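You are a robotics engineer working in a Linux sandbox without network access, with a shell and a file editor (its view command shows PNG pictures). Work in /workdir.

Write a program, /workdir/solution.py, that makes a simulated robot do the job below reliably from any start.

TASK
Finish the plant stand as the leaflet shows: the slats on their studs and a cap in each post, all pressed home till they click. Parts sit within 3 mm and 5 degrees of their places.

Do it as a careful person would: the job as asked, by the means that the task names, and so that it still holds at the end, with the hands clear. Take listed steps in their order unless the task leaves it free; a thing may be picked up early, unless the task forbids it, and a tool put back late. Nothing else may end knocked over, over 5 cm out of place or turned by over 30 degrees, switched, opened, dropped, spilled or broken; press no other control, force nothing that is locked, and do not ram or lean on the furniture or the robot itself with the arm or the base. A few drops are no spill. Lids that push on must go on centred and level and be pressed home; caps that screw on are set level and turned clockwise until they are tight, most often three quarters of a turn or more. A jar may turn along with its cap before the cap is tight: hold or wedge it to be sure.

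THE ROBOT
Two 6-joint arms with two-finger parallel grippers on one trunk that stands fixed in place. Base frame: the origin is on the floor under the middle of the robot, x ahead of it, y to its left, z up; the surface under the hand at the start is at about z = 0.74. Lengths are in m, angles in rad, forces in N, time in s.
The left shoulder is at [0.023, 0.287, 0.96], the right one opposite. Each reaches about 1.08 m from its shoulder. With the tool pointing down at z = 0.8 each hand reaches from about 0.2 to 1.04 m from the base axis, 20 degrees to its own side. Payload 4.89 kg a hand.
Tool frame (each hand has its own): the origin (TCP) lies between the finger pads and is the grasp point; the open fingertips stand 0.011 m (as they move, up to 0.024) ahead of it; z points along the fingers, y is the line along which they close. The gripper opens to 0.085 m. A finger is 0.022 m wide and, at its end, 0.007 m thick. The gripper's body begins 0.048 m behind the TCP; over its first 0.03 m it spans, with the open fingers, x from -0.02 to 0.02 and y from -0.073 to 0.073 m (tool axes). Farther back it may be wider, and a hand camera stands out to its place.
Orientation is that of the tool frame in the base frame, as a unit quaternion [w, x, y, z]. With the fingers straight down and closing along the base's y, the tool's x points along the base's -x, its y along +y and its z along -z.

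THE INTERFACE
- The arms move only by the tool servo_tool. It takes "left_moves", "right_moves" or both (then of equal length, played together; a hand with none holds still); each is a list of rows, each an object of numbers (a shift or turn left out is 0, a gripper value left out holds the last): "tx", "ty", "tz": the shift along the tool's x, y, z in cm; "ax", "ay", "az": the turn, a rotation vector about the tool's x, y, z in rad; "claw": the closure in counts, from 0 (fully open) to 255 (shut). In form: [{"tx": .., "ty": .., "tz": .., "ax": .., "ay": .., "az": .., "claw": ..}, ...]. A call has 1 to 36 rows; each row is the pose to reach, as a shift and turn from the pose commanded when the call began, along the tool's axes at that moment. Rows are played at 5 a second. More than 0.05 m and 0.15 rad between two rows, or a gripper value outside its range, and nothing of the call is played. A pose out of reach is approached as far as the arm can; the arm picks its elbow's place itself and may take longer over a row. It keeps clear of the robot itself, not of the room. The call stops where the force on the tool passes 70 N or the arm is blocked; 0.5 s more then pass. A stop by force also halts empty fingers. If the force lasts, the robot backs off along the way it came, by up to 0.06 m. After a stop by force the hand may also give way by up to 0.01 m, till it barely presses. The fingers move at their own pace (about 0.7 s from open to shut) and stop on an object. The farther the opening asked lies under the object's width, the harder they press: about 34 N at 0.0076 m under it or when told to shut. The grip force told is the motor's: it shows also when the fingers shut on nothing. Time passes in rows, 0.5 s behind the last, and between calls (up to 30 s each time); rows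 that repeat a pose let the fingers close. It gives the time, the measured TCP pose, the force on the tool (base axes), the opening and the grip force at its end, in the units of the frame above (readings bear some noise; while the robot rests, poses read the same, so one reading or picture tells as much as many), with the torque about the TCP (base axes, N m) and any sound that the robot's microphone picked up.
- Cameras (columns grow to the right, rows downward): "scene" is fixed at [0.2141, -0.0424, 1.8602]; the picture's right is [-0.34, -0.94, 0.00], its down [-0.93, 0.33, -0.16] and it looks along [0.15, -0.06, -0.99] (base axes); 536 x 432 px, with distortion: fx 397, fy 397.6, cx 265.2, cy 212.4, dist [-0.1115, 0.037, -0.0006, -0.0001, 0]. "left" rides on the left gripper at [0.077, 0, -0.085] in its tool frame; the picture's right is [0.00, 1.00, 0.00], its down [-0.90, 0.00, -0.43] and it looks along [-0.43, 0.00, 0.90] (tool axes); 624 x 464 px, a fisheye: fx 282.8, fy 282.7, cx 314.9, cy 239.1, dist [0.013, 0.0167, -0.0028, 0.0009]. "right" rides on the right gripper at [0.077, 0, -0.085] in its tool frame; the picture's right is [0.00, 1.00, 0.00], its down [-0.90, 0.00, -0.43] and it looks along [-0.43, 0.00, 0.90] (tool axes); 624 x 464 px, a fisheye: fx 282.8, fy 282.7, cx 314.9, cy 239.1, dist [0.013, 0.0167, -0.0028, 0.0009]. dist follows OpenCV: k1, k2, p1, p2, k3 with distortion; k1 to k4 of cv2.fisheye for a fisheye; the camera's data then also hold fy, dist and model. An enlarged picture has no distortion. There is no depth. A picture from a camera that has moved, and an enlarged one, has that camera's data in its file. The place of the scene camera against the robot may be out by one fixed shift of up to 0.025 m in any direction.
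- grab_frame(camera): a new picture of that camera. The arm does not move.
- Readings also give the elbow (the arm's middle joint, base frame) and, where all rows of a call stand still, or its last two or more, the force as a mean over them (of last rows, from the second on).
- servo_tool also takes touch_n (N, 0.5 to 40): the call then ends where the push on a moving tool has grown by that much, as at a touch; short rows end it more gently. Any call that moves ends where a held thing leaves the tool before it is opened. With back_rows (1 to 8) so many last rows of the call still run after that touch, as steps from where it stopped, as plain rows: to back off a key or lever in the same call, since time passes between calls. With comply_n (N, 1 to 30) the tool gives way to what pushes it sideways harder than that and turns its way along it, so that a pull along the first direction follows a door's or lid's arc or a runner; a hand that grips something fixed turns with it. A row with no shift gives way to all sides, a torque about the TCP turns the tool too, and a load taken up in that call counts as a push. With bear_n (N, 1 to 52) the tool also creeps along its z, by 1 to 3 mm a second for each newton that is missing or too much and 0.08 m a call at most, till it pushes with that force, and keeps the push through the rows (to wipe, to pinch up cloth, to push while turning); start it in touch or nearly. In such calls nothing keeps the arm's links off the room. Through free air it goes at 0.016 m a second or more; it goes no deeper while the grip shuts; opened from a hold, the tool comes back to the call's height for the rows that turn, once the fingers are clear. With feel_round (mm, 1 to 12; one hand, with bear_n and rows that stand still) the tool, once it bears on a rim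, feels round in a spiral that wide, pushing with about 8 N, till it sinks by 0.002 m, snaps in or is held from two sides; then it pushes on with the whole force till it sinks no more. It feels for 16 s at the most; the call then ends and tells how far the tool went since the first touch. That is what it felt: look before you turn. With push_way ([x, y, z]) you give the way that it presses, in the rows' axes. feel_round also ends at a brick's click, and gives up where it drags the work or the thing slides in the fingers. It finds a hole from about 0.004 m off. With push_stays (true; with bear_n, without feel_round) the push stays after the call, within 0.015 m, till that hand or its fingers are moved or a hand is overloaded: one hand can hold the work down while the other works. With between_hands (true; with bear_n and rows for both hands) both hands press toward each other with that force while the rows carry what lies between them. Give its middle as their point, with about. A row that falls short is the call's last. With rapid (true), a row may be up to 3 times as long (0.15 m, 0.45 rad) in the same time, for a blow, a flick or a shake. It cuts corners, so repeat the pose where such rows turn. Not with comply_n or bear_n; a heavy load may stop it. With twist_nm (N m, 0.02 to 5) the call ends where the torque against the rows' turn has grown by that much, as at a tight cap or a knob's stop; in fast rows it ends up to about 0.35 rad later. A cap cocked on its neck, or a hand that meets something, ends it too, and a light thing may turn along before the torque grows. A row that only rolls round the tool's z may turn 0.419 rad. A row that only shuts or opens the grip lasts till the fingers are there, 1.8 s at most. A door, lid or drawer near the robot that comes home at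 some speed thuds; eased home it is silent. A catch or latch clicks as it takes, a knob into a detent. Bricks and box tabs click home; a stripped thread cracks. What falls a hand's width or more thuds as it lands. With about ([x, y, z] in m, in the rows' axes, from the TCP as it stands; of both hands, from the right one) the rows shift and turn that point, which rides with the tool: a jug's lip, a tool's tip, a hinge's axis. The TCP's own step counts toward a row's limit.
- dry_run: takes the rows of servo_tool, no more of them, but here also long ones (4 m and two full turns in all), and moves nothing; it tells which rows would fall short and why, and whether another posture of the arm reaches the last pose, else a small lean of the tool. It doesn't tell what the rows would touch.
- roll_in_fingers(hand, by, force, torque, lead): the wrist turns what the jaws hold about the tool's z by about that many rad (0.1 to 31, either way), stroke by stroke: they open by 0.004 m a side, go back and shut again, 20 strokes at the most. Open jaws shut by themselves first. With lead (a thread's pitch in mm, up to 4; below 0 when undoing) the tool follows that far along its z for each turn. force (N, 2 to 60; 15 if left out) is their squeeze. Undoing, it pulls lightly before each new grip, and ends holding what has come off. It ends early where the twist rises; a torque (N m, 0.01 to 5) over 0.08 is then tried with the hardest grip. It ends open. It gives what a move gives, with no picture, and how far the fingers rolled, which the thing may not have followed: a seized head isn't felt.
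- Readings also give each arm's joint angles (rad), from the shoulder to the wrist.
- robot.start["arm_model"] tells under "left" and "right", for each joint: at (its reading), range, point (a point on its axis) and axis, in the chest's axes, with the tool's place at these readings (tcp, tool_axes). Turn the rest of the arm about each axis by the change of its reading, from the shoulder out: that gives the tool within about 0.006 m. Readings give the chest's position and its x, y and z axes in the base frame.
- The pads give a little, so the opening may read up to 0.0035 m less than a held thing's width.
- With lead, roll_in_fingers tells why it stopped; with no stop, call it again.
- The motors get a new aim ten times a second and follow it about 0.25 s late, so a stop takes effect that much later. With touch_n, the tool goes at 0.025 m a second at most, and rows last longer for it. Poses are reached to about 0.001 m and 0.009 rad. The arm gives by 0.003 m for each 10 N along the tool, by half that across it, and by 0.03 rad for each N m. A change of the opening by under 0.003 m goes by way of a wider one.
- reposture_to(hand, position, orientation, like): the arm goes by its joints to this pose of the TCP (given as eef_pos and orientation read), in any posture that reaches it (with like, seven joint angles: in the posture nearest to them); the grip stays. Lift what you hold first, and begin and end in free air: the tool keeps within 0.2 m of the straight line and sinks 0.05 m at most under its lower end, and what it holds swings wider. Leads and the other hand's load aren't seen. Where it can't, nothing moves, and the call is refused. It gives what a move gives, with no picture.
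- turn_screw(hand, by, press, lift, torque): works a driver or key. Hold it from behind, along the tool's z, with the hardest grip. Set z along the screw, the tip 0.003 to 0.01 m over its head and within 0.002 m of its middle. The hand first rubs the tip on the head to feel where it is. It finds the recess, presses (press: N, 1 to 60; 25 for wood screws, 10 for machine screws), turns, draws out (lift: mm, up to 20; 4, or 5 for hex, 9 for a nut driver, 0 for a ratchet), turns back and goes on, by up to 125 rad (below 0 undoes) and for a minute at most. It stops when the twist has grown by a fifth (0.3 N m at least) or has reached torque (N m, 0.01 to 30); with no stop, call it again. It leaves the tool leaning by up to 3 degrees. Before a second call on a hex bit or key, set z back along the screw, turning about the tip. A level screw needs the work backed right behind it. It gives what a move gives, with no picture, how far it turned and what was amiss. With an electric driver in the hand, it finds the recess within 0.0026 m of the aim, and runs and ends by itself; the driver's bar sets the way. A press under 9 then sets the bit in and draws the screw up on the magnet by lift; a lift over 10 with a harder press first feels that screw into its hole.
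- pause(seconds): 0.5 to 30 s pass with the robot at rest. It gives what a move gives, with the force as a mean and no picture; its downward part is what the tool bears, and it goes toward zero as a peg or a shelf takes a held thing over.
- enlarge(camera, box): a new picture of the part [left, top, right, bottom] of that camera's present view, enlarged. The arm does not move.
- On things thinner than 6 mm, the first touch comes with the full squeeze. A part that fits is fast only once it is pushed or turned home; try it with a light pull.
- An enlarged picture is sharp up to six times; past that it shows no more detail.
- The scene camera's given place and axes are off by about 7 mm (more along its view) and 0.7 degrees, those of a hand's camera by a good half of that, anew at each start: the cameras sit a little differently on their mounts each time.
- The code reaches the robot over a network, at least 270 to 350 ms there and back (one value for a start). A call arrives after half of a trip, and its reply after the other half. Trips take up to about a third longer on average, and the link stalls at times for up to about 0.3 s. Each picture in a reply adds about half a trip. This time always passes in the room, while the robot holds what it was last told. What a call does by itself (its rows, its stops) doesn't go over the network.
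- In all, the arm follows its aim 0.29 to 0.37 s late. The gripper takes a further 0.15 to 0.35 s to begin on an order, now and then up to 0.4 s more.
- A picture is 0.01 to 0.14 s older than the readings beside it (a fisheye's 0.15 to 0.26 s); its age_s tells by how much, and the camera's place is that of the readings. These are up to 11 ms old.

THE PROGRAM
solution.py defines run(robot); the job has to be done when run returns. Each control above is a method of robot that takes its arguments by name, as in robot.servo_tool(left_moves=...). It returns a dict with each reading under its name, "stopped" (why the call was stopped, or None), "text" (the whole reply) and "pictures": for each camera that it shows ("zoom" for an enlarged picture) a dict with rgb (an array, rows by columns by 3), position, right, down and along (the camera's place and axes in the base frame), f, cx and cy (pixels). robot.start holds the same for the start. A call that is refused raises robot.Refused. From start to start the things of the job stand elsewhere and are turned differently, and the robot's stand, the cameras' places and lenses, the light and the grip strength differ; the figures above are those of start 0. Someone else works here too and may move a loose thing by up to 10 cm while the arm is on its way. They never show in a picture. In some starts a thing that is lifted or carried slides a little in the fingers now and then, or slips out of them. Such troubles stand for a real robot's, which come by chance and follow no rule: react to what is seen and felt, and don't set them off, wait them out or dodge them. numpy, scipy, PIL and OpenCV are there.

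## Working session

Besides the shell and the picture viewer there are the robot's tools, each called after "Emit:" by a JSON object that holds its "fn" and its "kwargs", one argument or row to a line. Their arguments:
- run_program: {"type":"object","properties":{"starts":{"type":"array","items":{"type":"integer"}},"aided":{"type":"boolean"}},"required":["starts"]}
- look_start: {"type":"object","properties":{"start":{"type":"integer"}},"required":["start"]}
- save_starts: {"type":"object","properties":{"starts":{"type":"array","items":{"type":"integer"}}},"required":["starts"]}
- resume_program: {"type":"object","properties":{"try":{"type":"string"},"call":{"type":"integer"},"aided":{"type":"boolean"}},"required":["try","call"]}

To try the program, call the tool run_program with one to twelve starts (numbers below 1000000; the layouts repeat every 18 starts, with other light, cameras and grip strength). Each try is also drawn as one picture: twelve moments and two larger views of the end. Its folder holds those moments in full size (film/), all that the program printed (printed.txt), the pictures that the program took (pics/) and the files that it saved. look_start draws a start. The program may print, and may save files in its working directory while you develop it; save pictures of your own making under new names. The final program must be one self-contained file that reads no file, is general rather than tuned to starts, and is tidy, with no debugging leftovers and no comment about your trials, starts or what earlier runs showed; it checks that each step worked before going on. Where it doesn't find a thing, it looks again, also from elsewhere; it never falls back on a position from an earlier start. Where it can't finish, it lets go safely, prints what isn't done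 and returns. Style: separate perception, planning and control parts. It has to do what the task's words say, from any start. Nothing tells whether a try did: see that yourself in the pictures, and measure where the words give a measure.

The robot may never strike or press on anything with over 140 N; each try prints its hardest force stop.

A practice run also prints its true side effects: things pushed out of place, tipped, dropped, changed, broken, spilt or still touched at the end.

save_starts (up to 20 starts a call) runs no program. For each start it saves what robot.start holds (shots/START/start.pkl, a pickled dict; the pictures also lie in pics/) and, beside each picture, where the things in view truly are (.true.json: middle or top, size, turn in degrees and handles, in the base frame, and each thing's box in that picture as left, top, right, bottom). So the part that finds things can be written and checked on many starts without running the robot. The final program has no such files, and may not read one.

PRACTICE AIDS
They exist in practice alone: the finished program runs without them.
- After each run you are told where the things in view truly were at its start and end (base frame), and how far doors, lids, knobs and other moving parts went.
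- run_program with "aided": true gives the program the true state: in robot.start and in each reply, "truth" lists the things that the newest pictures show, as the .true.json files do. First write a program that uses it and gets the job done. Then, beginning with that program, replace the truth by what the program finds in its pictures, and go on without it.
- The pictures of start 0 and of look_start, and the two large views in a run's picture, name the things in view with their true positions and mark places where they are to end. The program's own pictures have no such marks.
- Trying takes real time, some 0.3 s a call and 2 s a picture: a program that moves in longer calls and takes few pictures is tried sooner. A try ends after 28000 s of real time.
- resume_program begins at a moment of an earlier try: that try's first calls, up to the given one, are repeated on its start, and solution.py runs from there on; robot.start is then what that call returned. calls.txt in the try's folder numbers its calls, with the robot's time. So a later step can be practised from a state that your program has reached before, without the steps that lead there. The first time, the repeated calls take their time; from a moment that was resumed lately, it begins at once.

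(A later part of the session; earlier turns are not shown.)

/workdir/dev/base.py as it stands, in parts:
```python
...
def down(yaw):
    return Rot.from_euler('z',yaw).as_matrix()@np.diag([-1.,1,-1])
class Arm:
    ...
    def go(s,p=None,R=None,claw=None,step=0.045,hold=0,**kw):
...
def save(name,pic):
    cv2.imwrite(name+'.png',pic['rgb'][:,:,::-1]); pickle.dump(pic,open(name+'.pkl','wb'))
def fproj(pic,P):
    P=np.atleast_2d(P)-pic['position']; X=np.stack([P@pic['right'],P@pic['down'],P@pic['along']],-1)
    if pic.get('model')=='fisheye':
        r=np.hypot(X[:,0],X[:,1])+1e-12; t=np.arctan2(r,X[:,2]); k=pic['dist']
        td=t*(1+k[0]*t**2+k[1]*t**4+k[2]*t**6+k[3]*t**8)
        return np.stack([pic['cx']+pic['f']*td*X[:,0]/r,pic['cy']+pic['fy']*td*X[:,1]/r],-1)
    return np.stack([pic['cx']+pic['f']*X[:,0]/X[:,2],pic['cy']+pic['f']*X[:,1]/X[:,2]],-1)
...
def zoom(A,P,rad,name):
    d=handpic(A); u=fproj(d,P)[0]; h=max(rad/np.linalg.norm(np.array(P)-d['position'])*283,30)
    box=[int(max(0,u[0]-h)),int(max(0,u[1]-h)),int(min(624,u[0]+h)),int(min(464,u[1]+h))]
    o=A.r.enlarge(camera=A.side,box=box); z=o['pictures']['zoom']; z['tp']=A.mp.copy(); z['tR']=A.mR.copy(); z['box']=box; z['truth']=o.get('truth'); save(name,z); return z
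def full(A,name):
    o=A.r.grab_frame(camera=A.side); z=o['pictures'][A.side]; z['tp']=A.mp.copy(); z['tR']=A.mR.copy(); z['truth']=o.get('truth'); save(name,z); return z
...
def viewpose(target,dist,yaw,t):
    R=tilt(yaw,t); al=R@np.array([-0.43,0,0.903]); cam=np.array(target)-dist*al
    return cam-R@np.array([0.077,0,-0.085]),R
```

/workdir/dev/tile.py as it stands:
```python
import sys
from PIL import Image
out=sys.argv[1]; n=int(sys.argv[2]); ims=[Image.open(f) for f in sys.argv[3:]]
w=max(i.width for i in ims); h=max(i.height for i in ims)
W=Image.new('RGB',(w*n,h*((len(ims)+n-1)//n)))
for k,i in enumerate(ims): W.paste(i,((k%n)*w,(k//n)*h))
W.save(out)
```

View /workdir/pics/t.png

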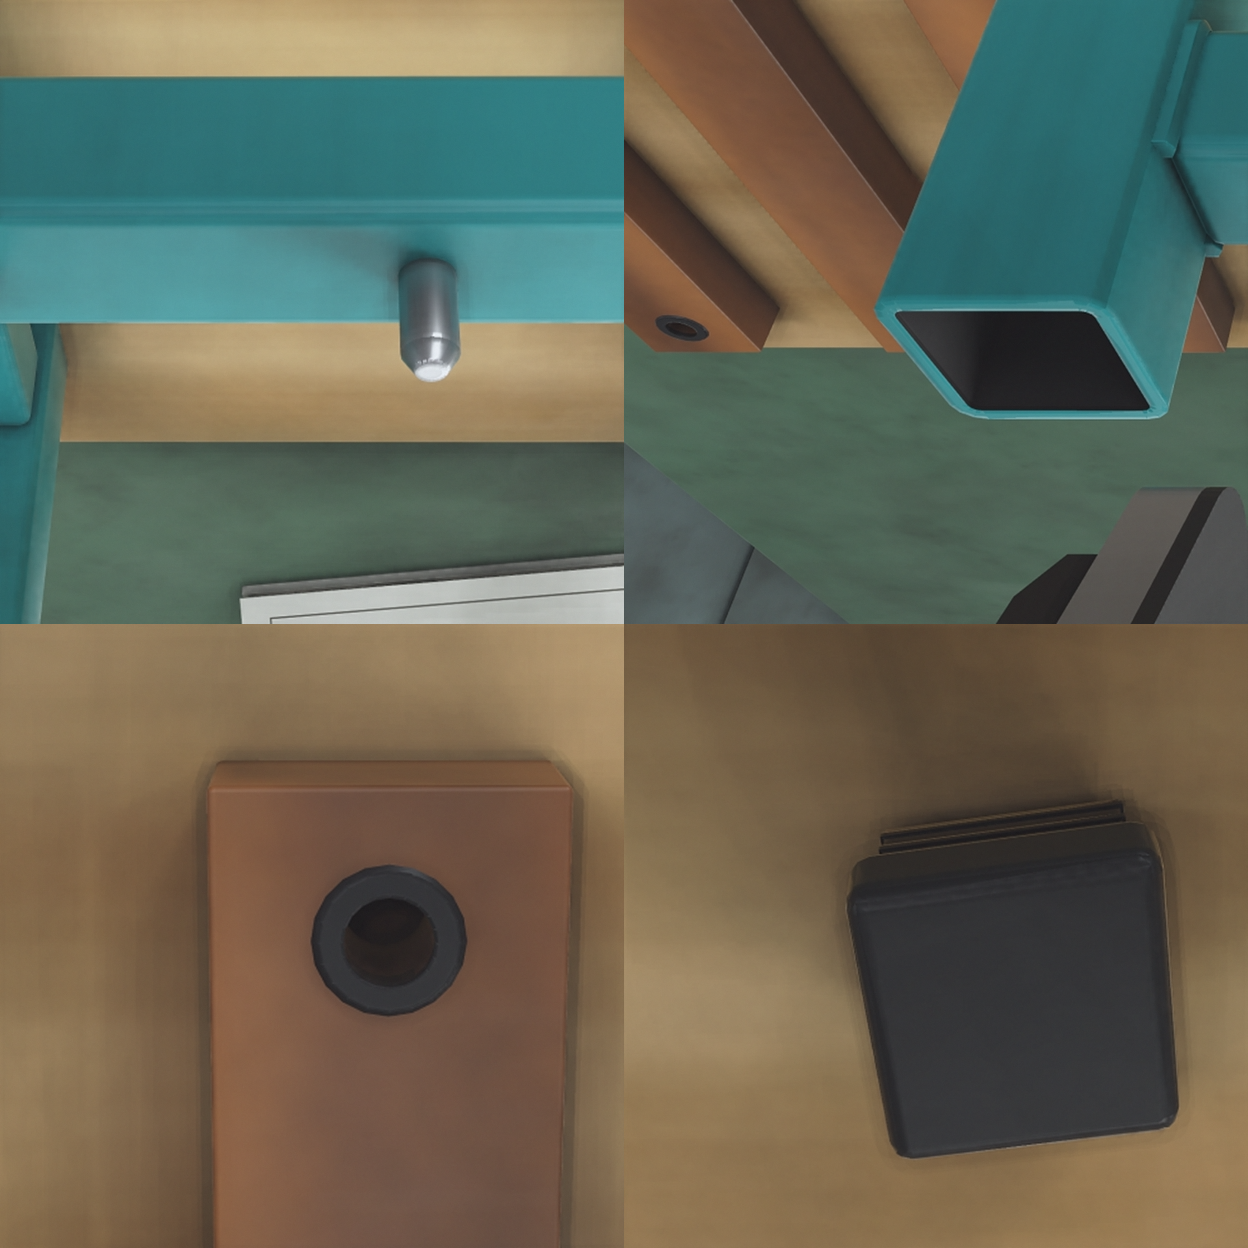

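View /workdir/pics/t2.png

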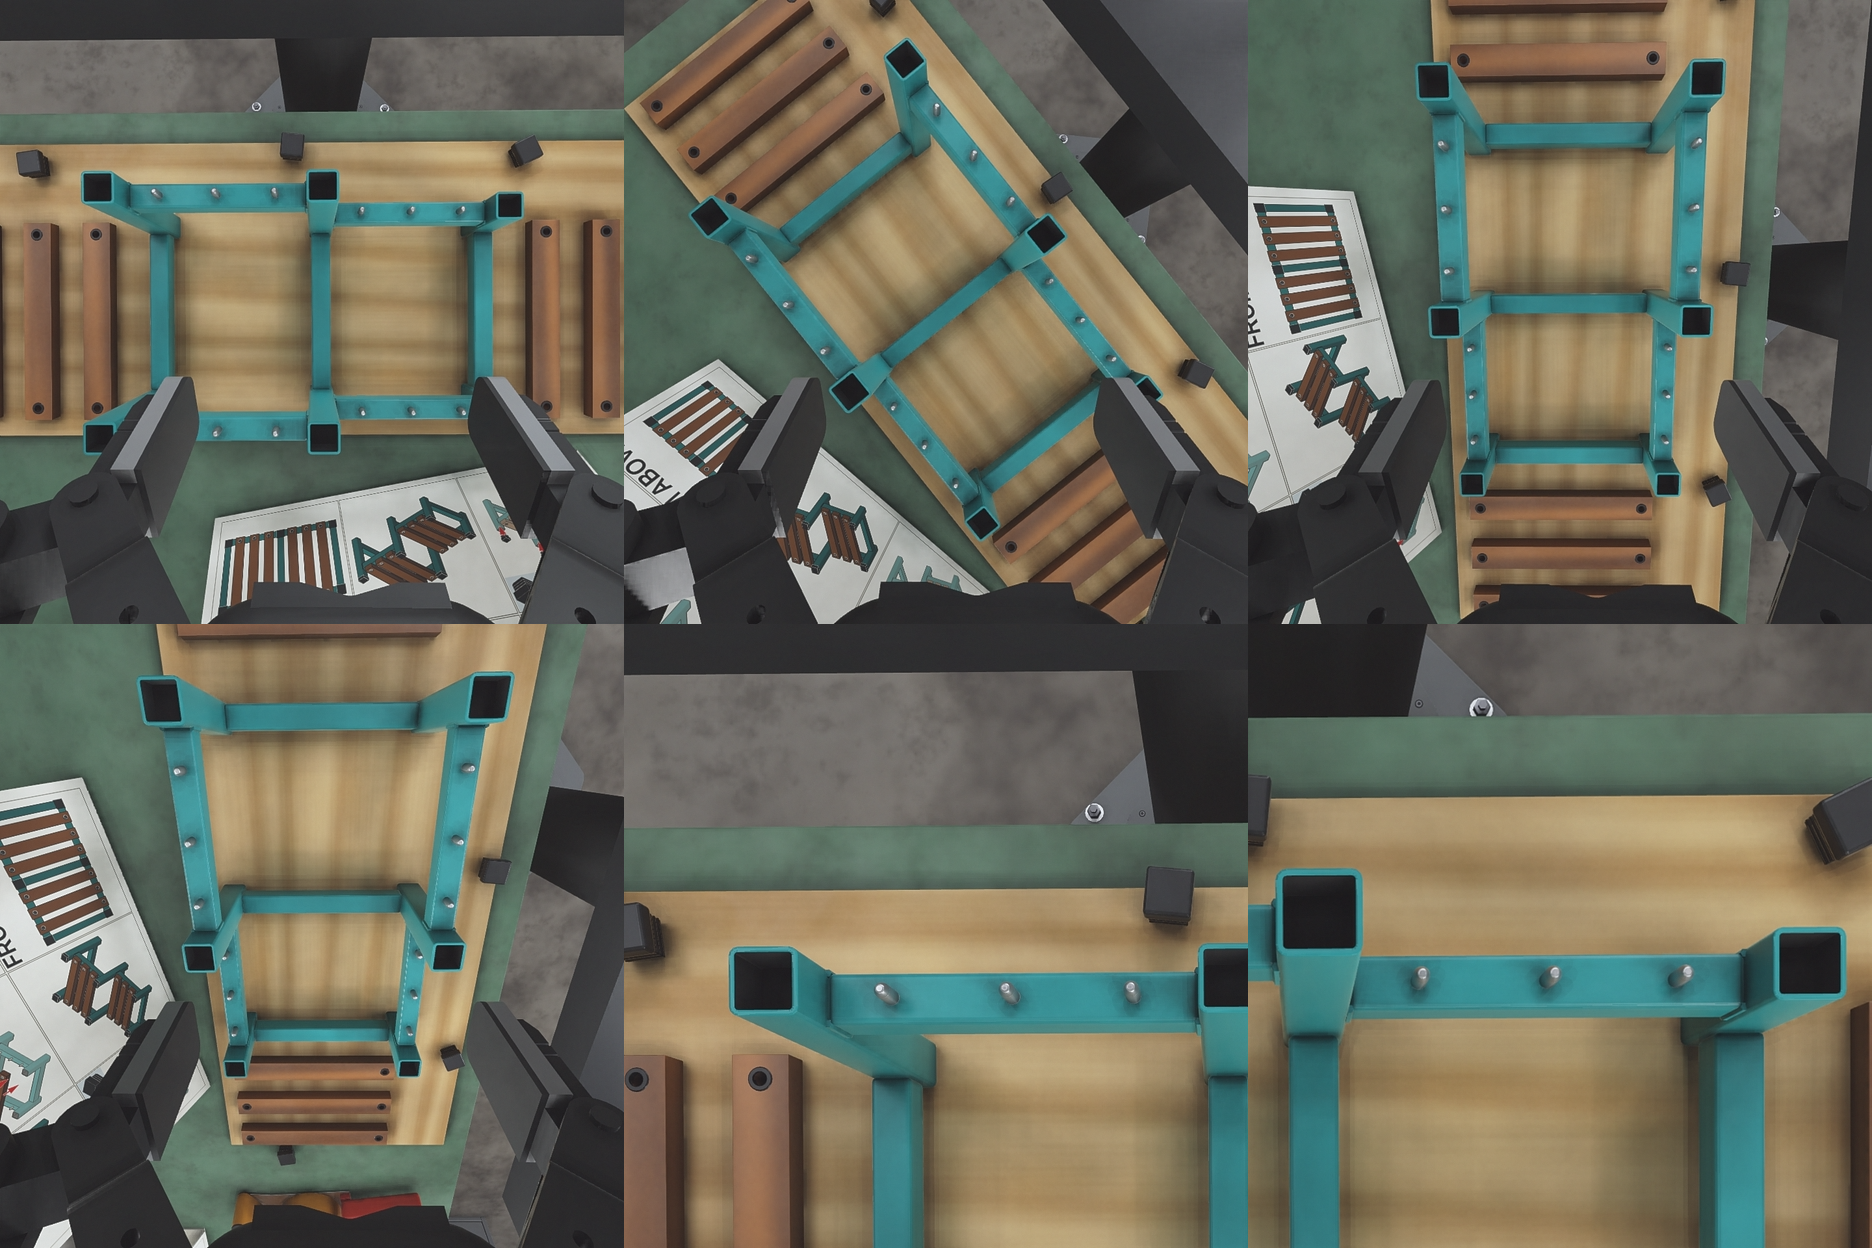

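```bash
cd /workdir; cat > dev/ba1.py <<'EOF'
import sys,glob; sys.path.insert(0,'dev')
from base import *
from scipy.optimize import least_squares
from scipy import ndimage as ndi
def quads(z):
    im=z['rgb'].astype(np.float32); g=im[...,1]; tl=(im[...,1]+im[...,2])/2-im[...,0]
    m=((g<60)&(tl<22)).astype(np.uint8)
    out=[]
    for c in cv2.findContours(m,cv2.RETR_LIST,cv2.CHAIN_APPROX_NONE)[0]:
        a=cv2.contourArea(c)
        if a<150 or a>60000: continue
        h=cv2.convexHull(c); q=cv2.approxPolyDP(h,0.05*cv2.arcLength(h,True),True)[:,0].astype(float)
        if len(q)!=4 or cv2.contourArea(h)>1.15*a: continue
        ce=q.mean(0); L=[]; ok=True
        for i in range(4):
            a_,b_=q[i],q[(i+1)%4]; d=(b_-a_)/np.linalg.norm(b_-a_); n=np.array([d[1],-d[0]]); 
            if n@(a_-ce)<0: n=-n
            s=np.linspace(.2,.8,15); t=np.arange(-4,4.01,.25)
            P=a_+s[:,None,None]*(b_-a_)+t[None,:,None]*n
            v=ndi.map_coordinates(g,[P[...,1],P[...,0]],order=1); T=ndi.map_coordinates(tl,[P[...,1],P[...,0]],order=1)
            if np.median(T.max(1))<30: ok=False;break
            pts=[]
            for k in range(15):
                lo=v[k,:6].mean(); hi=v[k].max(); j=np.argmax(v[k]>(lo+hi)/2)
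                if j==0: continue
                tt=t[j-1]+.25*((lo+hi)/2-v[k,j-1])/(v[k,j]-v[k,j-1]); pts.append(a_+s[k]*(b_-a_)+tt*n)
            if len(pts)<8: ok=False;break
            pts=np.array(pts); c0=pts.mean(0); nn=np.linalg.svd(pts-c0)[2][1]; L.append([*nn,-nn@c0])
        if not ok: continue
        C=np.array([np.cross(L[i-1],L[i]) for i in range(4)]); out.append(C[:,:2]/C[:,2:])
    return out
if __name__=='__main__':
    D=sys.argv[1]
    posts=np.array([[.48+sx*.095,-.01+dy,zz] for dy,zz in [(-.17,.897),(0,.897),(.17,.835)] for sx in (-1,1)])
    cs=np.array([[-1,-1,0],[1,-1,0],[1,1,0],[-1,1,0]])
    obs=[];Z=[]
    for f in sorted(glob.glob(D+'/f*.pkl'))+[D+'/post.pkl']:
        z=pickle.load(open(f,'rb')); Z.append(z); n=0
        for q in quads(z):
            d=np.linalg.norm(fproj(z,posts)-q.mean(0),axis=1); j=d.argmin()
            if d[j]>0.015*z['f']/0.3: continue
            u=fproj(z,posts[j]+cs*.011); u+=q.mean(0)-u.mean(0)
            obs.append((len(Z)-1,j,q[[np.linalg.norm(q-x,axis=1).argmin() for x in u]])); n+=1
        print(f,n,end='; ')
    def cam(z,x,src):
        if src=='cam': R=np.stack([z['right'],z['down'],z['along']],1); p=z['position']
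        else:
            R=z['tR']@np.array([[0,1,0],[-.9028,0,-.43],[-.43,0,.9028]]).T; p=z['tp']+z['tR']@[.077,0,-.085]
        p=p+R@x[:3]; R=R@Rot.from_rotvec(x[3:6]).as_matrix()
        return dict(position=p,right=R[:,0],down=R[:,1],along=R[:,2],f=z['f'],cx=z['cx']+x[7],cy=z['cy']+x[8])
    for src in ('cam','tcp'):
        def res(x):
            P=x[9:].reshape(6,3); 
            return np.concatenate([((fproj(cam(Z[i],x,src),P[j]+cs*x[6])-q)/Z[i]['f']*np.linalg.norm(P[j]-Z[i]['position'])*1000).ravel() for i,j,q in obs])
        r=least_squares(res,np.r_[np.zeros(6),.011,0,0,posts.ravel()],x_scale=np.r_[np.ones(7)*.001,1,1,np.ones(18)*.001])
        print('\n',src,'rms mm',np.sqrt((r.fun**2).mean()),'\n',r.x[:9].round(5),'\n',r.x[9:].reshape(6,3).round(5))
        e=r.fun.reshape(-1,4,2).mean(1)
        for i in range(len(Z)): print(i,np.mean([e[k] for k,o in enumerate(obs) if o[0]==i],0).round(2),end='')
EOF
python3 dev/ba1.py runs/005_start0
```

```text
runs/005_start0/f0.pkl 4; runs/005_start0/f0_0.pkl 1; runs/005_start0/f0_1.pkl 0; runs/005_start0/f0_2.pkl 2; runs/005_start0/f0_3.pkl 1; runs/005_start0/f1.pkl 5; runs/005_start0/f2.pkl 6; runs/005_start0/f3.pkl 5; runs/005_start0/f3_0.pkl 2; runs/005_start0/f3_1.pkl 2; runs/005_start0/f3_2.pkl 2; runs/005_start0/f3_3.pkl 2; runs/005_start0/f4.pkl 6; runs/005_start0/f5.pkl 4; runs/005_start0/post.pkl 0; 
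 cam rms mm 0.13865045075974688 
 [-0.00519  0.00104 -0.00394  0.00234 -0.00866  0.00249  0.0105  -0.17259
 -0.34726] 
 [[ 0.38495 -0.18043  0.89714]
 [ 0.57569 -0.18054  0.89693]
 [ 0.38503 -0.0097   0.89711]
 [ 0.57593 -0.00977  0.89691]
 [ 0.38513  0.16095  0.83704]
 [ 0.5759   0.16098  0.83656]]
0 [ 0.08 -0.05]1 [ 0.11 -0.1 ]2 nan3 [-0.03  0.04]4 [-0.06 -0.17]5 [-0.27  0.11]6 [ 0.05 -0.01]7 [ 0.13 -0.  ]8 [0.05 0.05]9 [0.02 0.03]10 [-0.05 -0.04]11 [0.05 0.06]12 [ 0.07 -0.04]13 [-0.12 -0.02]14 nan
 tcp rms mm 0.17051410258999633 
 [-0.00519  0.00121 -0.00577  0.00175 -0.0095   0.00278  0.01057 -0.46584
  0.07802] 
 [[ 0.38389 -0.18153  0.89768]
 [ 0.57601 -0.18163  0.89793]
 [ 0.38404 -0.0096   0.8976 ]
 [ 0.5762  -0.00973  0.89776]
 [ 0.38419  0.1622   0.83696]
 [ 0.57616  0.16144  0.83789]]
0 [0.03 0.25]1 [ 0.16 -0.  ]2 nan3 [-0.02  0.1 ]4 [ 0.01 -0.1 ]5 [0.11 0.02]6 [ 0.08 -0.15]7 [-0.04  0.1 ]8 [-0.01 -0.03]9 [-0.01 -0.01]10 [-0.04 -0.13]11 [-0.01  0.09]12 [-0.05 -0.16]13 [-0.17  0.09]14 nan
numpy/_core/fromnumeric.py:3860: RuntimeWarning: Mean of empty slice.
  return _methods._mean(a, axis=axis, dtype=dtype,
numpy/_core/_methods.py:144: RuntimeWarning: invalid value encountered in scalar divide
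  ret = ret.dtype.type(ret / rcount)
```

```bash
cd /workdir; cat > dev/ba2.py <<'EOF'
import sys,glob; sys.path.insert(0,'dev')
from ba1 import *
D='runs/005_start0'
posts=np.array([[.48+sx*.095,-.01+dy,zz] for dy,zz in [(-.17,.897),(0,.897),(.17,.837)] for sx in (-1,1)])
cs=np.array([[-1,-1,0],[1,-1,0],[1,1,0],[-1,1,0]])
obs=[];Z={}
for f in sorted(glob.glob(D+'/*.pkl')):
    z=pickle.load(open(f,'rb')); n=f.split('/')[-1][:-4]; Z[n]=z
    if n[0]!='f': continue
    for q in quads(z):
        d=np.linalg.norm(fproj(z,posts)-q.mean(0),axis=1); j=d.argmin()
        if d[j]>0.015*z['f']/0.3: continue
        u=fproj(z,posts[j]+cs*.011); u+=q.mean(0)-u.mean(0)
        obs.append((n,j,q[[np.linalg.norm(q-x,axis=1).argmin() for x in u]]))
def cam(z,x):
    R=np.stack([z['right'],z['down'],z['along']],1); p=z['position']
    p=p+R@x[:3]; R=R@Rot.from_rotvec(x[3:6]).as_matrix()
    return dict(position=p,right=R[:,0],down=R[:,1],along=R[:,2],f=z['f']*x[9],cx=z['cx']+x[7],cy=z['cy']+x[8])
for mode in (2,1,0):
    def res(x):
        return np.r_[np.concatenate([((fproj(cam(Z[i],x),posts[j]+cs*x[6]+x[10:13])-q)/Z[i]['f']*np.linalg.norm(posts[j]-Z[i]['position'])*1000).ravel() for i,j,q in obs]),(x[9]-1)*(1e5 if mode<2 else 0),(x[7:9]+0.5*(mode==0))*100]
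    r=least_squares(res,np.r_[np.zeros(6),.011,0,0,1,0,0,0],x_scale=np.r_[np.ones(7)*.001,1,1,.01,.001,.001,.001])
    print(np.sqrt((r.fun**2).mean()),r.x.round(5))
X=r.x
def ray(n,u):
    c=cam(Z[n],X); return c['position'],c['along']+c['right']*(u[0]-c['cx'])/c['f']+c['down']*(u[1]-c['cy'])/c['f']
def hit(n,u,ax,v):
    p,d=ray(n,u); return (p+d*(v-p[ax])/d[ax]).round(4)
print('stud tip',hit('stud',(431,373),0,.385),'base',hit('stud',(428,275),0,.385),'w',hit('stud',(400,310),0,.385),hit('stud',(459,310),0,.385),'cone',hit('stud',(430,350),0,.385), 'tip w',hit('stud',(416,373),0,.385),hit('stud',(447,373),0,.385))
print('rail far edge',hit('stud',(200,323),0,.395),'near low',hit('stud',(200,76),0,.375))
for u in [(389,316),(311,316),(467,316),(343,316),(436,316),(208,316),(571,316),(389,165)]: print('hole',u,hit('hole',u,2,.765))
for u in [(224,275),(535,225),(556,500),(272,536)]: print('cap',hit('cap',u,2,.772))
for n,us,z in [('f0_0',[(256,365),(381,365),(507,364)],.882),('f0_2',[(174,349),(306,349),(439,347)],.822)]:
    for u in us: print(n,hit(n,u,0,.385))
EOF
python3 dev/ba2.py
```

```text
0.15954527225669224 [-5.06000e-03  1.10000e-03 -2.74000e-03  1.85000e-03 -8.63000e-03
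  1.93000e-03  1.04500e-02 -1.60000e-04 -2.70000e-04  1.00044e+00
  3.90000e-04  2.40000e-04 -4.00000e-05]
0.15966716631611141 [-5.050e-03  1.130e-03 -2.620e-03  1.910e-03 -8.670e-03  1.930e-03
  1.045e-02 -1.500e-04 -2.700e-04  1.000e+00  3.900e-04  2.500e-04
 -2.000e-05]
0.16050849120186483 [-5.2900e-03  9.5000e-04 -2.4800e-03  2.4000e-03 -8.9700e-03  1.9700e-03
  1.0450e-02 -4.9969e-01 -4.9987e-01  1.0000e+00  4.2000e-04  2.4000e-04
 -1.3000e-04]
stud tip [ 0.385  -0.0952  0.8872] base [ 0.385  -0.095   0.8752] w [ 0.385  -0.098   0.8796] [ 0.385  -0.0921  0.8796] cone [ 0.385  -0.0951  0.8845] tip w [ 0.385  -0.0966  0.8872] [ 0.385  -0.0936  0.8873]
rail far edge [ 0.395  -0.1189  0.874 ] near low [ 0.375  -0.1184  0.8569]
hole (389, 316) [ 0.3953 -0.32    0.765 ]
hole (311, 316) [ 0.3952 -0.3264  0.765 ]
hole (467, 316) [ 0.3953 -0.3135  0.765 ]
hole (343, 316) [ 0.3952 -0.3238  0.765 ]
hole (436, 316) [ 0.3953 -0.3161  0.765 ]
hole (208, 316) [ 0.3952 -0.335   0.765 ]
hole (571, 316) [ 0.3953 -0.3049  0.765 ]
hole (389, 165) [ 0.3826 -0.3201  0.765 ]
cap [ 0.308  -0.3374  0.772 ]
cap [ 0.3041 -0.3137  0.772 ]
cap [ 0.3279 -0.3104  0.772 ]
cap [ 0.3313 -0.3343  0.772 ]
f0_0 [ 0.385  -0.1427  0.8841]
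f0_0 [ 0.385  -0.0956  0.883 ]
f0_0 [ 0.385  -0.0478  0.8832]
f0_2 [0.385  0.0283 0.8253]
f0_2 [0.385  0.0755 0.8242]
f0_2 [0.385  0.1223 0.8258]
```

```bash
cd /workdir; cat >> dev/base.py <<'EOF'
def brief(A,o,tag=''):
    t=o['text'].split('\n'); ex=[l for l in t if not any(l.startswith(k) for k in ('clock','left_','right_','chest','left joints','right joints'))]
    print(tag,'t',o['clock'],'p',A.mp,'cmd',A.p.round(4),'F',A.f,'T',o[A.side+'_ft_torque'],'w',A.w,'ff',o[A.side+'_finger_force'],'|',o['stopped'],ex)
def things(o,name): return [(t['centre'],t['yaw'],t['tilt']) for t in o['truth'] if name in t['name']]
EOF
cat > dev/e3.py <<'EOF'
def run(robot):
    A=Arm(robot,'left')
    A.go([0.49,0.235,0.85],down(0),claw=90)
    o=A.go([0.49,0.235,0.776],hold=1); brief(A,o,'down')
    full(A,'pre')
    o=A.go(claw=255,hold=3); brief(A,o,'grip')
    o=A.go([0.49,0.235,0.92],hold=1); brief(A,o,'lift')
    z=full(A,'held'); print(things(z,'slat'))
    A.go([0.48,0.075,0.92]); o=A.go([0.48,0.075,0.858],hold=2); brief(A,o,'over')
    z=full(A,'over'); print(things(z,'slat'))
    for zz in np.arange(0.852,0.826,-0.002):
        o=A.go([0.48,0.075,zz],hold=2); brief(A,o,'z')
        if A.f[2]>55 or o['stopped']: break
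    z=full(A,'home'); print(things(z,'slat'))
    o=A.go(A.mp+[0,0,0.004],hold=2); brief(A,o,'pull')
    o=A.go(A.p+[0,0,0.004],hold=2); brief(A,o,'pull')
    o=A.go(A.p-[0,0,0.004],hold=2); brief(A,o,'back')
    o=A.go(claw=135,hold=3); brief(A,o,'open')
    A.go([0.48,0.075,0.95])
    z=full(A,'after'); print(things(z,'slat'))
    # cap
    A.go([0.308,0.213,0.95],down(np.radians(25)),claw=90)
    A.go([0.308,0.213,0.786],hold=1)
    o=A.go(claw=255,hold=3); brief(A,o,'grip')
    A.go([0.308,0.213,0.92]); A.go([0.385,0.16,0.92],down(0)); o=A.go([0.385,0.16,0.88],hold=2)
    z=full(A,'capover'); print(things(z,'cap'))
    zoom(A,[0.385,0.16,0.845],0.03,'capzoom')
    for zz in np.arange(0.874,0.845,-0.002):
        o=A.go([0.385,0.16,zz],hold=2); brief(A,o,'z')
        if A.f[2]>55 or o['stopped']: break
    z=zoom(A,[0.385,0.16,0.845],0.03,'caphome'); print(things(z,'cap'))
    o=A.go(A.mp,claw=135,hold=3); brief(A,o,'open')
    A.go([0.385,0.16,0.95])
    z=full(A,'after2'); print(things(z,'cap'))
EOF
cat dev/base.py dev/e3.py > solution.py
```

```text
(no output)
```

Emit:
{"fn": "run_program", "kwargs": {
  "starts": [0],
  "aided": true
}}

```text
start 0: the program ran to its end; ended at 82 s after 57 calls; force stops 0; side effects: none; picture: runs/006_start0/film.png
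truly, at the start (base frame, m): wooden slat middle [0.49, 0.235, 0.757], turned -90.0 degrees; wooden slat middle [0.49, 0.3, 0.757], turned -90.0 degrees; wooden slat middle [0.49, 0.365, 0.757], turned -90.0 degrees; wooden slat middle [0.49, -0.255, 0.757], turned -90.0 degrees; wooden slat middle [0.49, -0.32, 0.757], turned -90.0 degrees; wooden slat middle [0.49, -0.385, 0.757], turned -90.0 degrees; square tube cap middle [0.301, -0.04, 0.761], turned 174.0 degrees; square tube cap middle [0.308, 0.213, 0.761], turned 25.0 degrees; square tube cap middle [0.534, 0.419, 0.751], turned -169.0 degrees; square tube cap middle [0.318, -0.324, 0.761], turned 8.0 degrees; square tube cap middle [0.404, -0.435, 0.751], turned 116.0 degrees; square tube cap middle [0.341, -0.437, 0.751], turned 93.0 degrees; stand frame middle [0.48, -0.01, 0.823], turned -90.0 degrees; stand leaflet middle [0.773, 0.093, 0.873], turned -79.0 degrees; stand parts board middle [0.455, -0.01, 0.745], turned -90.0 degrees
truly, at the end (base frame, m): wooden slat middle [0.48, 0.075, 0.824], turned -90.0 degrees; wooden slat middle [0.49, 0.3, 0.757], turned -90.0 degrees; wooden slat middle [0.49, 0.365, 0.757], turned -90.0 degrees; wooden slat middle [0.49, -0.255, 0.757], turned -90.0 degrees; wooden slat middle [0.49, -0.32, 0.757], turned -90.0 degrees; wooden slat middle [0.49, -0.385, 0.757], turned -90.0 degrees; square tube cap middle [0.301, -0.04, 0.761], turned 174.0 degrees; square tube cap middle [0.385, 0.16, 0.835], turned 0.0 degrees; square tube cap middle [0.534, 0.419, 0.751], turned -169.0 degrees; square tube cap middle [0.318, -0.324, 0.761], turned 8.0 degrees; square tube cap middle [0.404, -0.435, 0.751], turned 116.0 degrees; square tube cap middle [0.341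, -0.437, 0.751], turned 93.0 degrees; stand frame middle [0.48, -0.01, 0.823], turned -90.0 degrees; stand parts board middle [0.455, -0.01, 0.745], turned -90.0 degrees; stand leaflet middle [0.773, 0.093, 0.873], turned -79.0 degrees
435, 0.751], 116.0, 0), ([0.341, -0.437, 0.751], 93.0, 0)]
z t 56.5 p [0.3851 0.1599 0.8741] cmd [0.385 0.16  0.874] F [ 0.  -0.4  0.1] T [0.01, 0.0, -0.02] w 0.0246 ff 33.7 | None []
z t 58.0 p [0.385  0.16   0.8723] cmd [0.385 0.16  0.872] F [0.4 0.  0.2] T [0.01, -0.02, 0.0] w 0.0246 ff 33.5 | None []
z t 59.6 p [0.3851 0.1601 0.8703] cmd [0.385 0.16  0.87 ] F [-1.1  1.  -0.2] T [0.04, 0.07, 0.02] w 0.0246 ff 33.6 | None []
z t 61.1 p [0.3852 0.16   0.868 ] cmd [0.385 0.16  0.868] F [-0.1 -0.3  0.1] T [-0.02, 0.01, -0.03] w 0.0246 ff 33.8 | None []
z t 62.6 p [0.3849 0.16   0.8662] cmd [0.385 0.16  0.866] F [-0.2  0.3 -0.7] T [0.01, 0.04, 0.02] w 0.0246 ff 33.5 | None []
z t 64.1 p [0.385  0.1601 0.8642] cmd [0.385 0.16  0.864] F [0.  0.8 0.4] T [0.01, 0.0, 0.0] w 0.0246 ff 34.0 | None []
z t 65.6 p [0.385 0.16  0.862] cmd [0.385 0.16  0.862] F [-0.4  0.3  0.2] T [0.02, 0.01, 0.01] w 0.0246 ff 33.7 | None []
z t 67.2 p [0.385  0.16   0.8615] cmd [0.385 0.16  0.86 ] F [-0.6  0.1  4. ] T [-0.02, -0.01, 0.02] w 0.0246 ff 33.8 | None []
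z t 68.8 p [0.3851 0.1599 0.8615] cmd [0.385 0.16  0.858] F [-1.   1.2  7.7] T [-0.02, 0.05, 0.01] w 0.0246 ff 34.1 | None []
z t 70.3 p [0.3843 0.16   0.8604] cmd [0.385 0.16  0.856] F [-4.1  3.4 12. ] T [-0.03, 0.04, 0.03] w 0.0246 ff 33.5 | None ['heard: snap']
z t 71.8 p [0.3843 0.16   0.8604] cmd [0.385 0.16  0.854] F [-7.7  3.6 17.6] T [-0.02, 0.06, -0.03] w 0.0246 ff 34.1 | None []
z t 73.3 p [0.3844 0.1599 0.8604] cmd [0.385 0.16  0.852] F [-8.1  2.4 22.6] T [0.15, 0.11, -0.1] w 0.0254 ff 34.3 | None []
z t 74.8 p [0.3845 0.1599 0.8603] cmd [0.385 0.16  0.85 ] F [-8.1  4.7 27.6] T [0.15, 0.17, -0.05] w 0.0247 ff 33.6 | None []
z t 76.3 p [0.3845 0.1598 0.8599] cmd [0.385 0.16  0.848] F [-11.1   5.8  33.5] T [0.09, 0.22, -0.01] w 0.0247 ff 33.2 | None []
z t 77.9 p [0.3846 0.1598 0.8599] cmd [0.385 0.16  0.846] F [-12.    6.3  38.9] T [0.14, 0.21, 0.02] w 0.0247 ff 33.6 | None []
[([0.301, -0.04, 0.761], 174.0, 0), ([0.385, 0.16, 0.835], 0.0, 0), ([0.534, 0.419, 0.751], -169.0, 0), ([0.318, -0.324, 0.761], 8.0, 0), ([0.404, -0.435, 0.751], 116.0, 0), ([0.341, -0.437, 0.751], 93.0, 0)]
open t 80.1 p [0.3851 0.1598 0.86  ] cmd [0.3846 0.1598 0.8599] F [-0.9 -0.1  0.2] T [0.0, -0.02, 0.05] w 0.0399 ff 0.0 | None []
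[([0.301, -0.04, 0.761], 174.0, 0), ([0.385, 0.16, 0.835], 0.0, 0), ([0.534, 0.419, 0.751], -169.0, 0), ([0.318, -0.324, 0.761], 8.0, 0), ([0.404, -0.435, 0.751], 116.0, 0), ([0.341, -0.437, 0.751], 93.0, 0)]
```

```bash
cd /workdir/runs/006_start0; head -30 printed.txt | cut -c1-200; python3 ../../dev/tile.py ../../pics/t.png 3 held.png over.png home.png capzoom.png caphome.png after2.png
```

```text
down t 3.5 p [0.4899 0.2331 0.7763] cmd [0.49  0.235 0.776] F [ 0.1 -0.4  0.3] T [0.0, -0.01, -0.01] w 0.0552 ff 0.0 | None []
grip t 6.4 p [0.49   0.2332 0.7765] cmd [0.49  0.235 0.776] F [-0.2 -0.2 -0.3] T [0.02, -0.01, 0.01] w 0.0302 ff 34.6 | None []
lift t 8.3 p [0.4903 0.2342 0.9203] cmd [0.49  0.235 0.92 ] F [ 0.3  0.1 -1.1] T [0.0, 0.0, 0.03] w 0.0302 ff 33.6 | None []
[([0.49, 0.234, 0.901], -90.0, 0), ([0.49, 0.3, 0.757], -90.0, 0), ([0.49, 0.365, 0.757], -90.0, 0), ([0.49, -0.255, 0.757], -90.0, 0), ([0.49, -0.32, 0.757], -90.0, 0), ([0.49, -0.385, 0.757], -90.0,
over t 12.2 p [0.4803 0.0741 0.8572] cmd [0.48  0.075 0.858] F [-0.1  0.3 -1.1] T [-0.03, -0.04, 0.0] w 0.0302 ff 33.5 | None []
[([0.48, 0.074, 0.838], -90.0, 0), ([0.49, 0.3, 0.757], -90.0, 0), ([0.49, 0.365, 0.757], -90.0, 0), ([0.49, -0.255, 0.757], -90.0, 0), ([0.49, -0.32, 0.757], -90.0, 0), ([0.49, -0.385, 0.757], -90.0,
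z t 14.2 p [0.4804 0.0743 0.8521] cmd [0.48  0.075 0.852] F [ 0.3  0.  -0.1] T [0.04, 0.0, 0.03] w 0.0302 ff 33.7 | None []
z t 15.8 p [0.4795 0.0745 0.8499] cmd [0.48  0.075 0.85 ] F [-0.5  0.1 -1. ] T [-0.05, -0.02, 0.01] w 0.0302 ff 33.5 | None []
z t 17.2 p [0.4795 0.0744 0.8478] cmd [0.48  0.075 0.848] F [ 0.  -0.3 -0.8] T [0.01, 0.0, 0.0] w 0.0302 ff 33.6 | None []
z t 18.8 p [0.4795 0.0745 0.8455] cmd [0.48  0.075 0.846] F [ 0.2  1.  -1.2] T [0.03, -0.01, 0.01] w 0.0302 ff 33.7 | None []
z t 20.3 p [0.4798 0.0747 0.8441] cmd [0.48  0.075 0.844] F [-0.2  0.  -1.2] T [0.04, 0.02, 0.0] w 0.0302 ff 33.9 | None []
z t 21.8 p [0.4799 0.0748 0.8427] cmd [0.48  0.075 0.842] F [0.2 0.8 1. ] T [0.02, -0.01, 0.03] w 0.0302 ff 34.3 | None []
z t 23.3 p [0.4797 0.0751 0.8415] cmd [0.48  0.075 0.84 ] F [-0.6  0.7  3.8] T [0.03, 0.0, 0.03] w 0.0302 ff 33.5 | None ['heard: snap']
z t 24.9 p [0.4797 0.0751 0.8415] cmd [0.48  0.075 0.838] F [-0.9  1.4  8. ] T [0.04, 0.02, 0.01] w 0.0302 ff 33.7 | None []
z t 26.4 p [0.4797 0.0751 0.8415] cmd [0.48  0.075 0.836] F [-1.9  1.3 13.1] T [0.02, 0.06, 0.03] w 0.0302 ff 33.8 | None []
z t 27.9 p [0.4797 0.0751 0.8415] cmd [0.48  0.075 0.834] F [-3.4  1.5 18. ] T [0.09, 0.09, 0.01] w 0.0302 ff 34.2 | None []
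z t 29.4 p [0.4797 0.0751 0.8414] cmd [0.48  0.075 0.832] F [-4.8  3.4 22.7] T [0.1, 0.12, 0.02] w 0.0302 ff 33.9 | None []
z t 30.9 p [0.4801 0.0751 0.8398] cmd [0.48  0.075 0.83 ] F [-3.3  2.8 22.7] T [0.11, 0.07, 0.01] w 0.0302 ff 33.9 | None []
z t 32.5 p [0.4805 0.0752 0.8379] cmd [0.48  0.075 0.828] F [-3.5  3.8 23.3] T [0.07, 0.07, 0.05] w 0.0302 ff 33.8 | None []
z t 34.0 p [0.481  0.0751 0.8346] cmd [0.48  0.075 0.826] F [-2.7  2.  20.7] T [0.03, 0.01, 0.03] w 0.0302 ff 33.5 | None []
[([0.48, 0.075, 0.823], -90.0, 0), ([0.49, 0.3, 0.757], -90.0, 0), ([0.49, 0.365, 0.757], -90.0, 0), ([0.49, -0.255, 0.757], -90.0, 0), ([0.49, -0.32, 0.757], -90.0, 0), ([0.49, -0.385, 0.757], -90.0,
pull t 36.0 p [0.4811 0.0751 0.8382] cmd [0.481  0.0751 0.8386] F [ 0.3 -0.2 -0.7] T [-0.03, 0.03, 0.03] w 0.0302 ff 34.0 | None ['heard: pop']
pull t 37.6 p [0.481  0.0751 0.843 ] cmd [0.481  0.0751 0.8426] F [-0.1 -0.4 -0.6] T [-0.01, 0.03, -0.01] w 0.0302 ff 34.1 | None []
back t 39.1 p [0.481  0.0748 0.8386] cmd [0.481  0.0751 0.8386] F [ 0.3  0.2 -1.1] T [0.0, 0.01, 0.02] w 0.0302 ff 33.5 | None []
open t 41.2 p [0.481  0.0748 0.8386] cmd [0.481  0.0751 0.8386] F [ 0.4  0.4 -0.4] T [0.01, -0.02, -0.01] w 0.0397 ff 0.1 | None []
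[([0.48, 0.075, 0.824], -90.0, 0), ([0.49, 0.3, 0.757], -90.0, 0), ([0.49, 0.365, 0.757], -90.0, 0), ([0.49, -0.255, 0.757], -90.0, 0), ([0.49, -0.32, 0.757], -90.0, 0), ([0.49, -0.385, 0.757], -90.0,
grip t 49.4 p [0.3075 0.2134 0.7865] cmd [0.308 0.213 0.786] F [-0.7  0.   1.3] T [-0.02, 0.02, -0.01] w 0.0246 ff 33.9 | None []
[([0.301, -0.04, 0.761], 174.0, 0), ([0.385, 0.16, 0.855], 0.0, 0), ([0.534, 0.419, 0.751], -169.0, 0), ([0.318, -0.324, 0.761], 8.0, 0), ([0.404, -0.435, 0.751], 116.0, 0), ([0.341, -0.437, 0.751], 9
z t 56.5 p [0.3851 0.1599 0.8741] cmd [0.385 0.16  0.874] F [ 0.  -0.4  0.1] T [0.01, 0.0, -0.02] w 0.0246 ff 33.7 | None []
z t 58.0 p [0.385  0.16   0.8723] cmd [0.385 0.16  0.872] F [0.4 0.  0.2] T [0.01, -0.02, 0.0] w 0.0246 ff 33.5 | None []
```

View /workdir/pics/t.png

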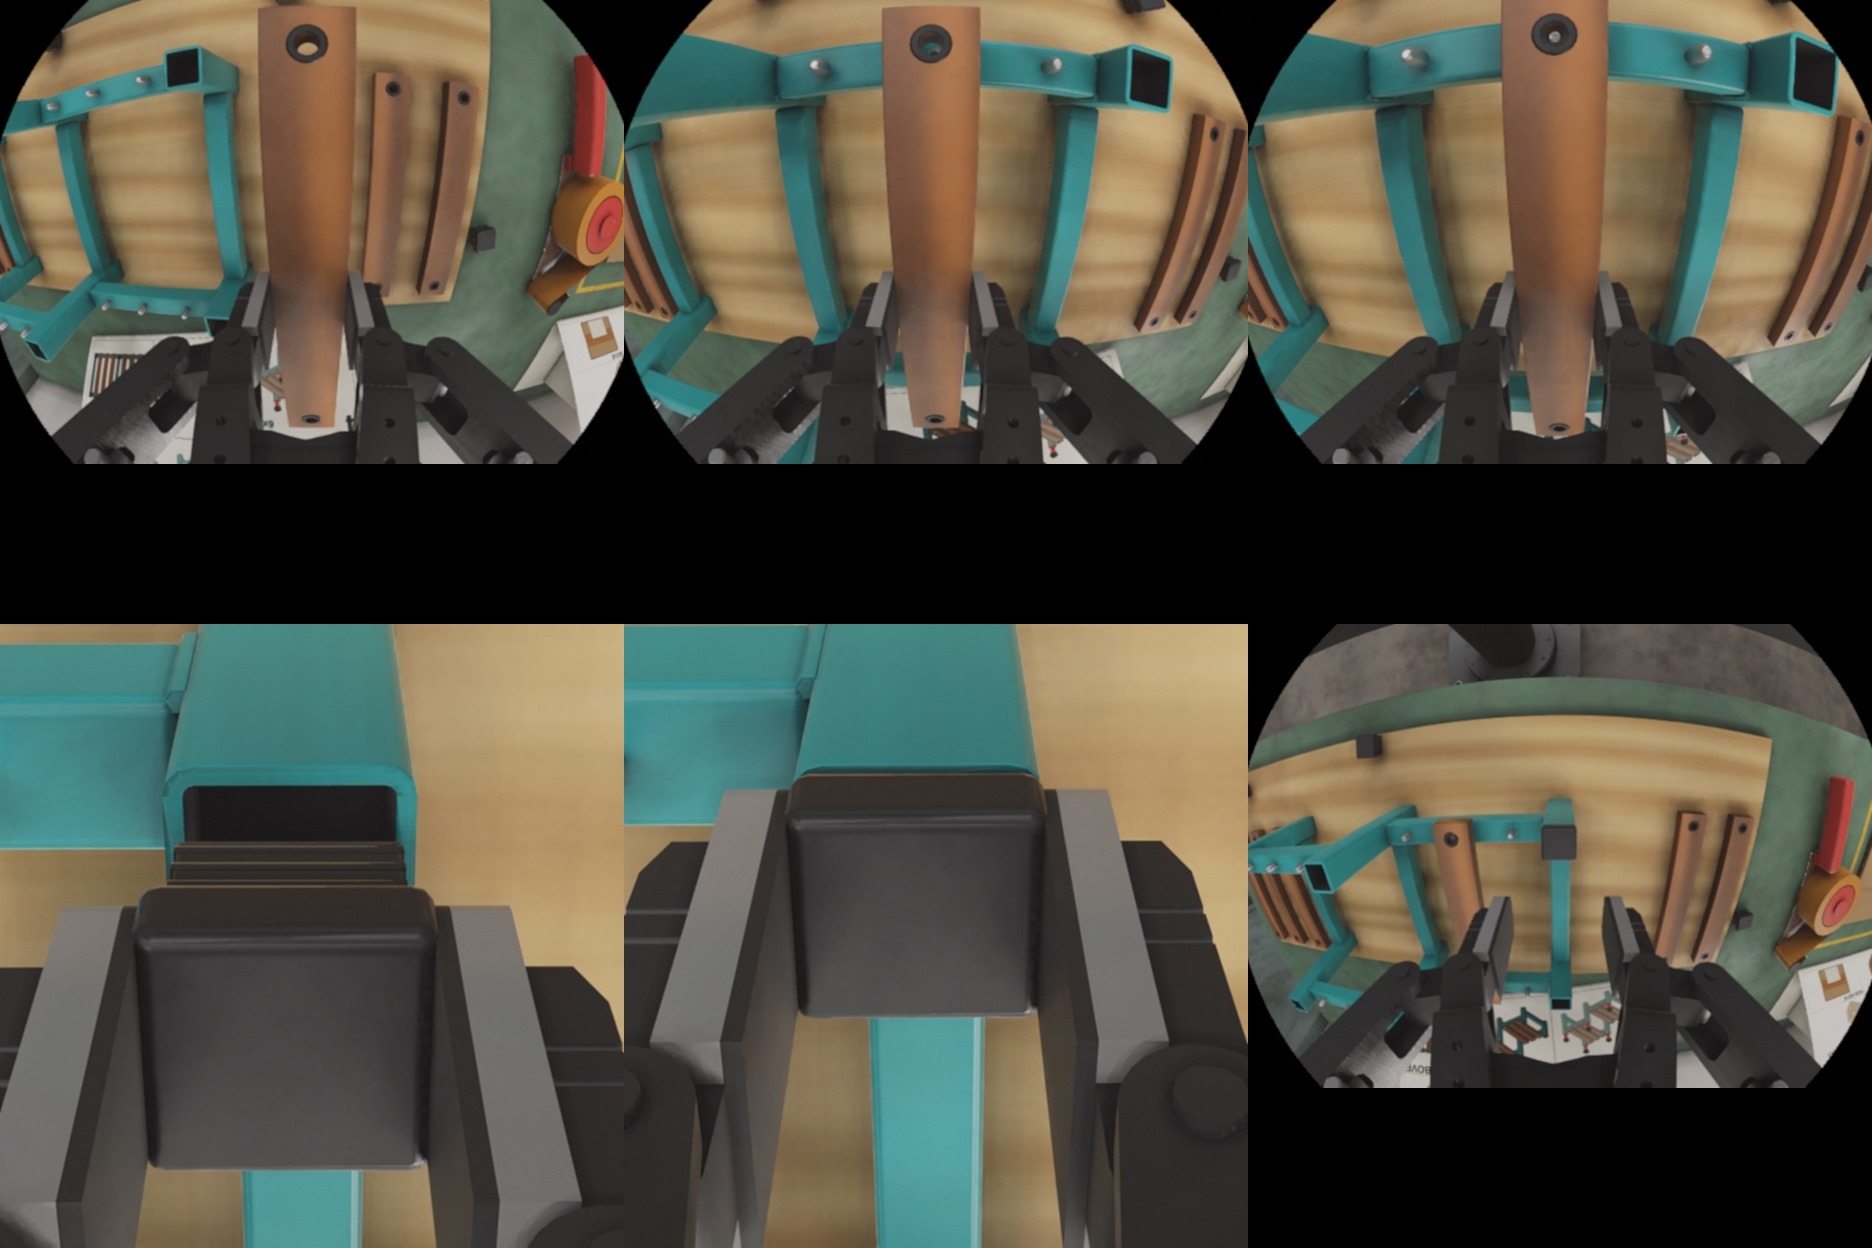

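```bash
cd /workdir; cat > dev/e4.py <<'EOF'
def run(robot):
    A=Arm(robot,'left'); B=Arm(robot,'right')
    def exact(A,p):
        A.go(p,hold=2)
        d=np.array(p)-A.mp; A.go(A.p+d,hold=2); A.p=A.mp.copy()
    # gripper photographs: left hand seen by the right one
    A.go([0.5,0.15,1.05],down(0))
    p,R=viewpose([0.48,0.15,1.12],0.36,1.57,-0.95); B.go(p,R,hold=3); print(B.mp-p)
    for nm,yaw,cl in [('g0',0,0),('g1',1.571,0),('g2',1.571,170),('g3',1.571,255)]:
        o=A.go(R=down(yaw),claw=cl,hold=6); z=zoom(B,[0.48,0.15,1.12],0.14,nm); z['op']=A.mp; z['oR']=A.mR; z['w']=A.w; save(nm,z)
    A.go([0.49,0.235,0.85],down(0),claw=90)
    exact(A,[0.49,0.235,0.776]); A.go(claw=255,hold=3)
    A.go([0.49,0.235,1.0]); A.go([0.5,0.15,1.2],down(0)@Rot.from_euler('x',0.8).as_matrix(),hold=3); zoom(B,[0.5,0.15,1.2],0.14,'under')
    B.go([0.4,-0.5,1.15],down(0))
    A.go([0.48,0.075,0.92],down(0)); z=full(A,'h'); print(things(z,'slat')[0],A.mp)
    for d in [(0.002,0),(0,0.002),(0.003,0),(0,0.003)]:
        exact(A,[0.48+d[0],0.075+d[1],0.858]); p0=A.mp.copy()
        o=A.go(A.p-[0,0,0.013],step=0.003,touch_n=8); brief(A,o,'touch%s'%(d,))
        o=A.go(hold=2); brief(A,o,'stay')
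        A.go(A.p+[0,0,0.015],hold=2); print('up',A.mp-A.p)
    exact(A,[0.48,0.075,0.858])
    o=A.go(A.p-[0,0,0.025],step=0.003,touch_n=12); brief(A,o,'seat')
    o=A.go(hold=2); brief(A,o,'stay')
    o=A.go(claw=135,hold=3); brief(A,o,'open')
    A.go([0.48,0.075,0.88]); A.go(claw=255,hold=4);  A.go([0.48,0.075,0.862],hold=2)
    o=A.go(A.p-[0,0,0.025],step=0.003,touch_n=5); brief(A,o,'tip')
    o=A.go(A.p-[0,0,0.008],hold=3); brief(A,o,'press')
    A.go([0.48,0.075,0.95])
    A.go([0.308,0.213,0.95],down(np.radians(25)),claw=90)
    exact(A,[0.308,0.213,0.786])
    o=A.go(claw=255,hold=3); brief(A,o,'grip')
    A.go([0.308,0.213,0.92]); A.go([0.385,0.16,0.92],down(0))
    for d in [(0.001,0),(0,0.001),(0.002,0),(0,0.002),(0.003,0),(0,0.003)]:
        exact(A,[0.385+d[0],0.16+d[1],0.877]); print(things(A.o,'cap')[1:2],A.mp)
        o=A.go(A.p-[0,0,0.012],step=0.003,touch_n=6); brief(A,o,'touch%s'%(d,))
        A.go(A.p+[0,0,0.012],hold=2); print('up',A.mp-A.p)
    # is the frame loose?
    exact(A,[0.385,0.16,0.877]); A.go(A.p-[0,0,0.008],step=0.003,hold=1)
    for k in range(4):
        o=A.go(A.p+[0.001,0,0],hold=2); brief(A,o,'side')
    o=A.go(A.p+[0,0,0.03],hold=2); z=full(A,'e'); print(things(z,'frame'))
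EOF
cat dev/base.py dev/e4.py > solution.py
```

```text
(no output)
```

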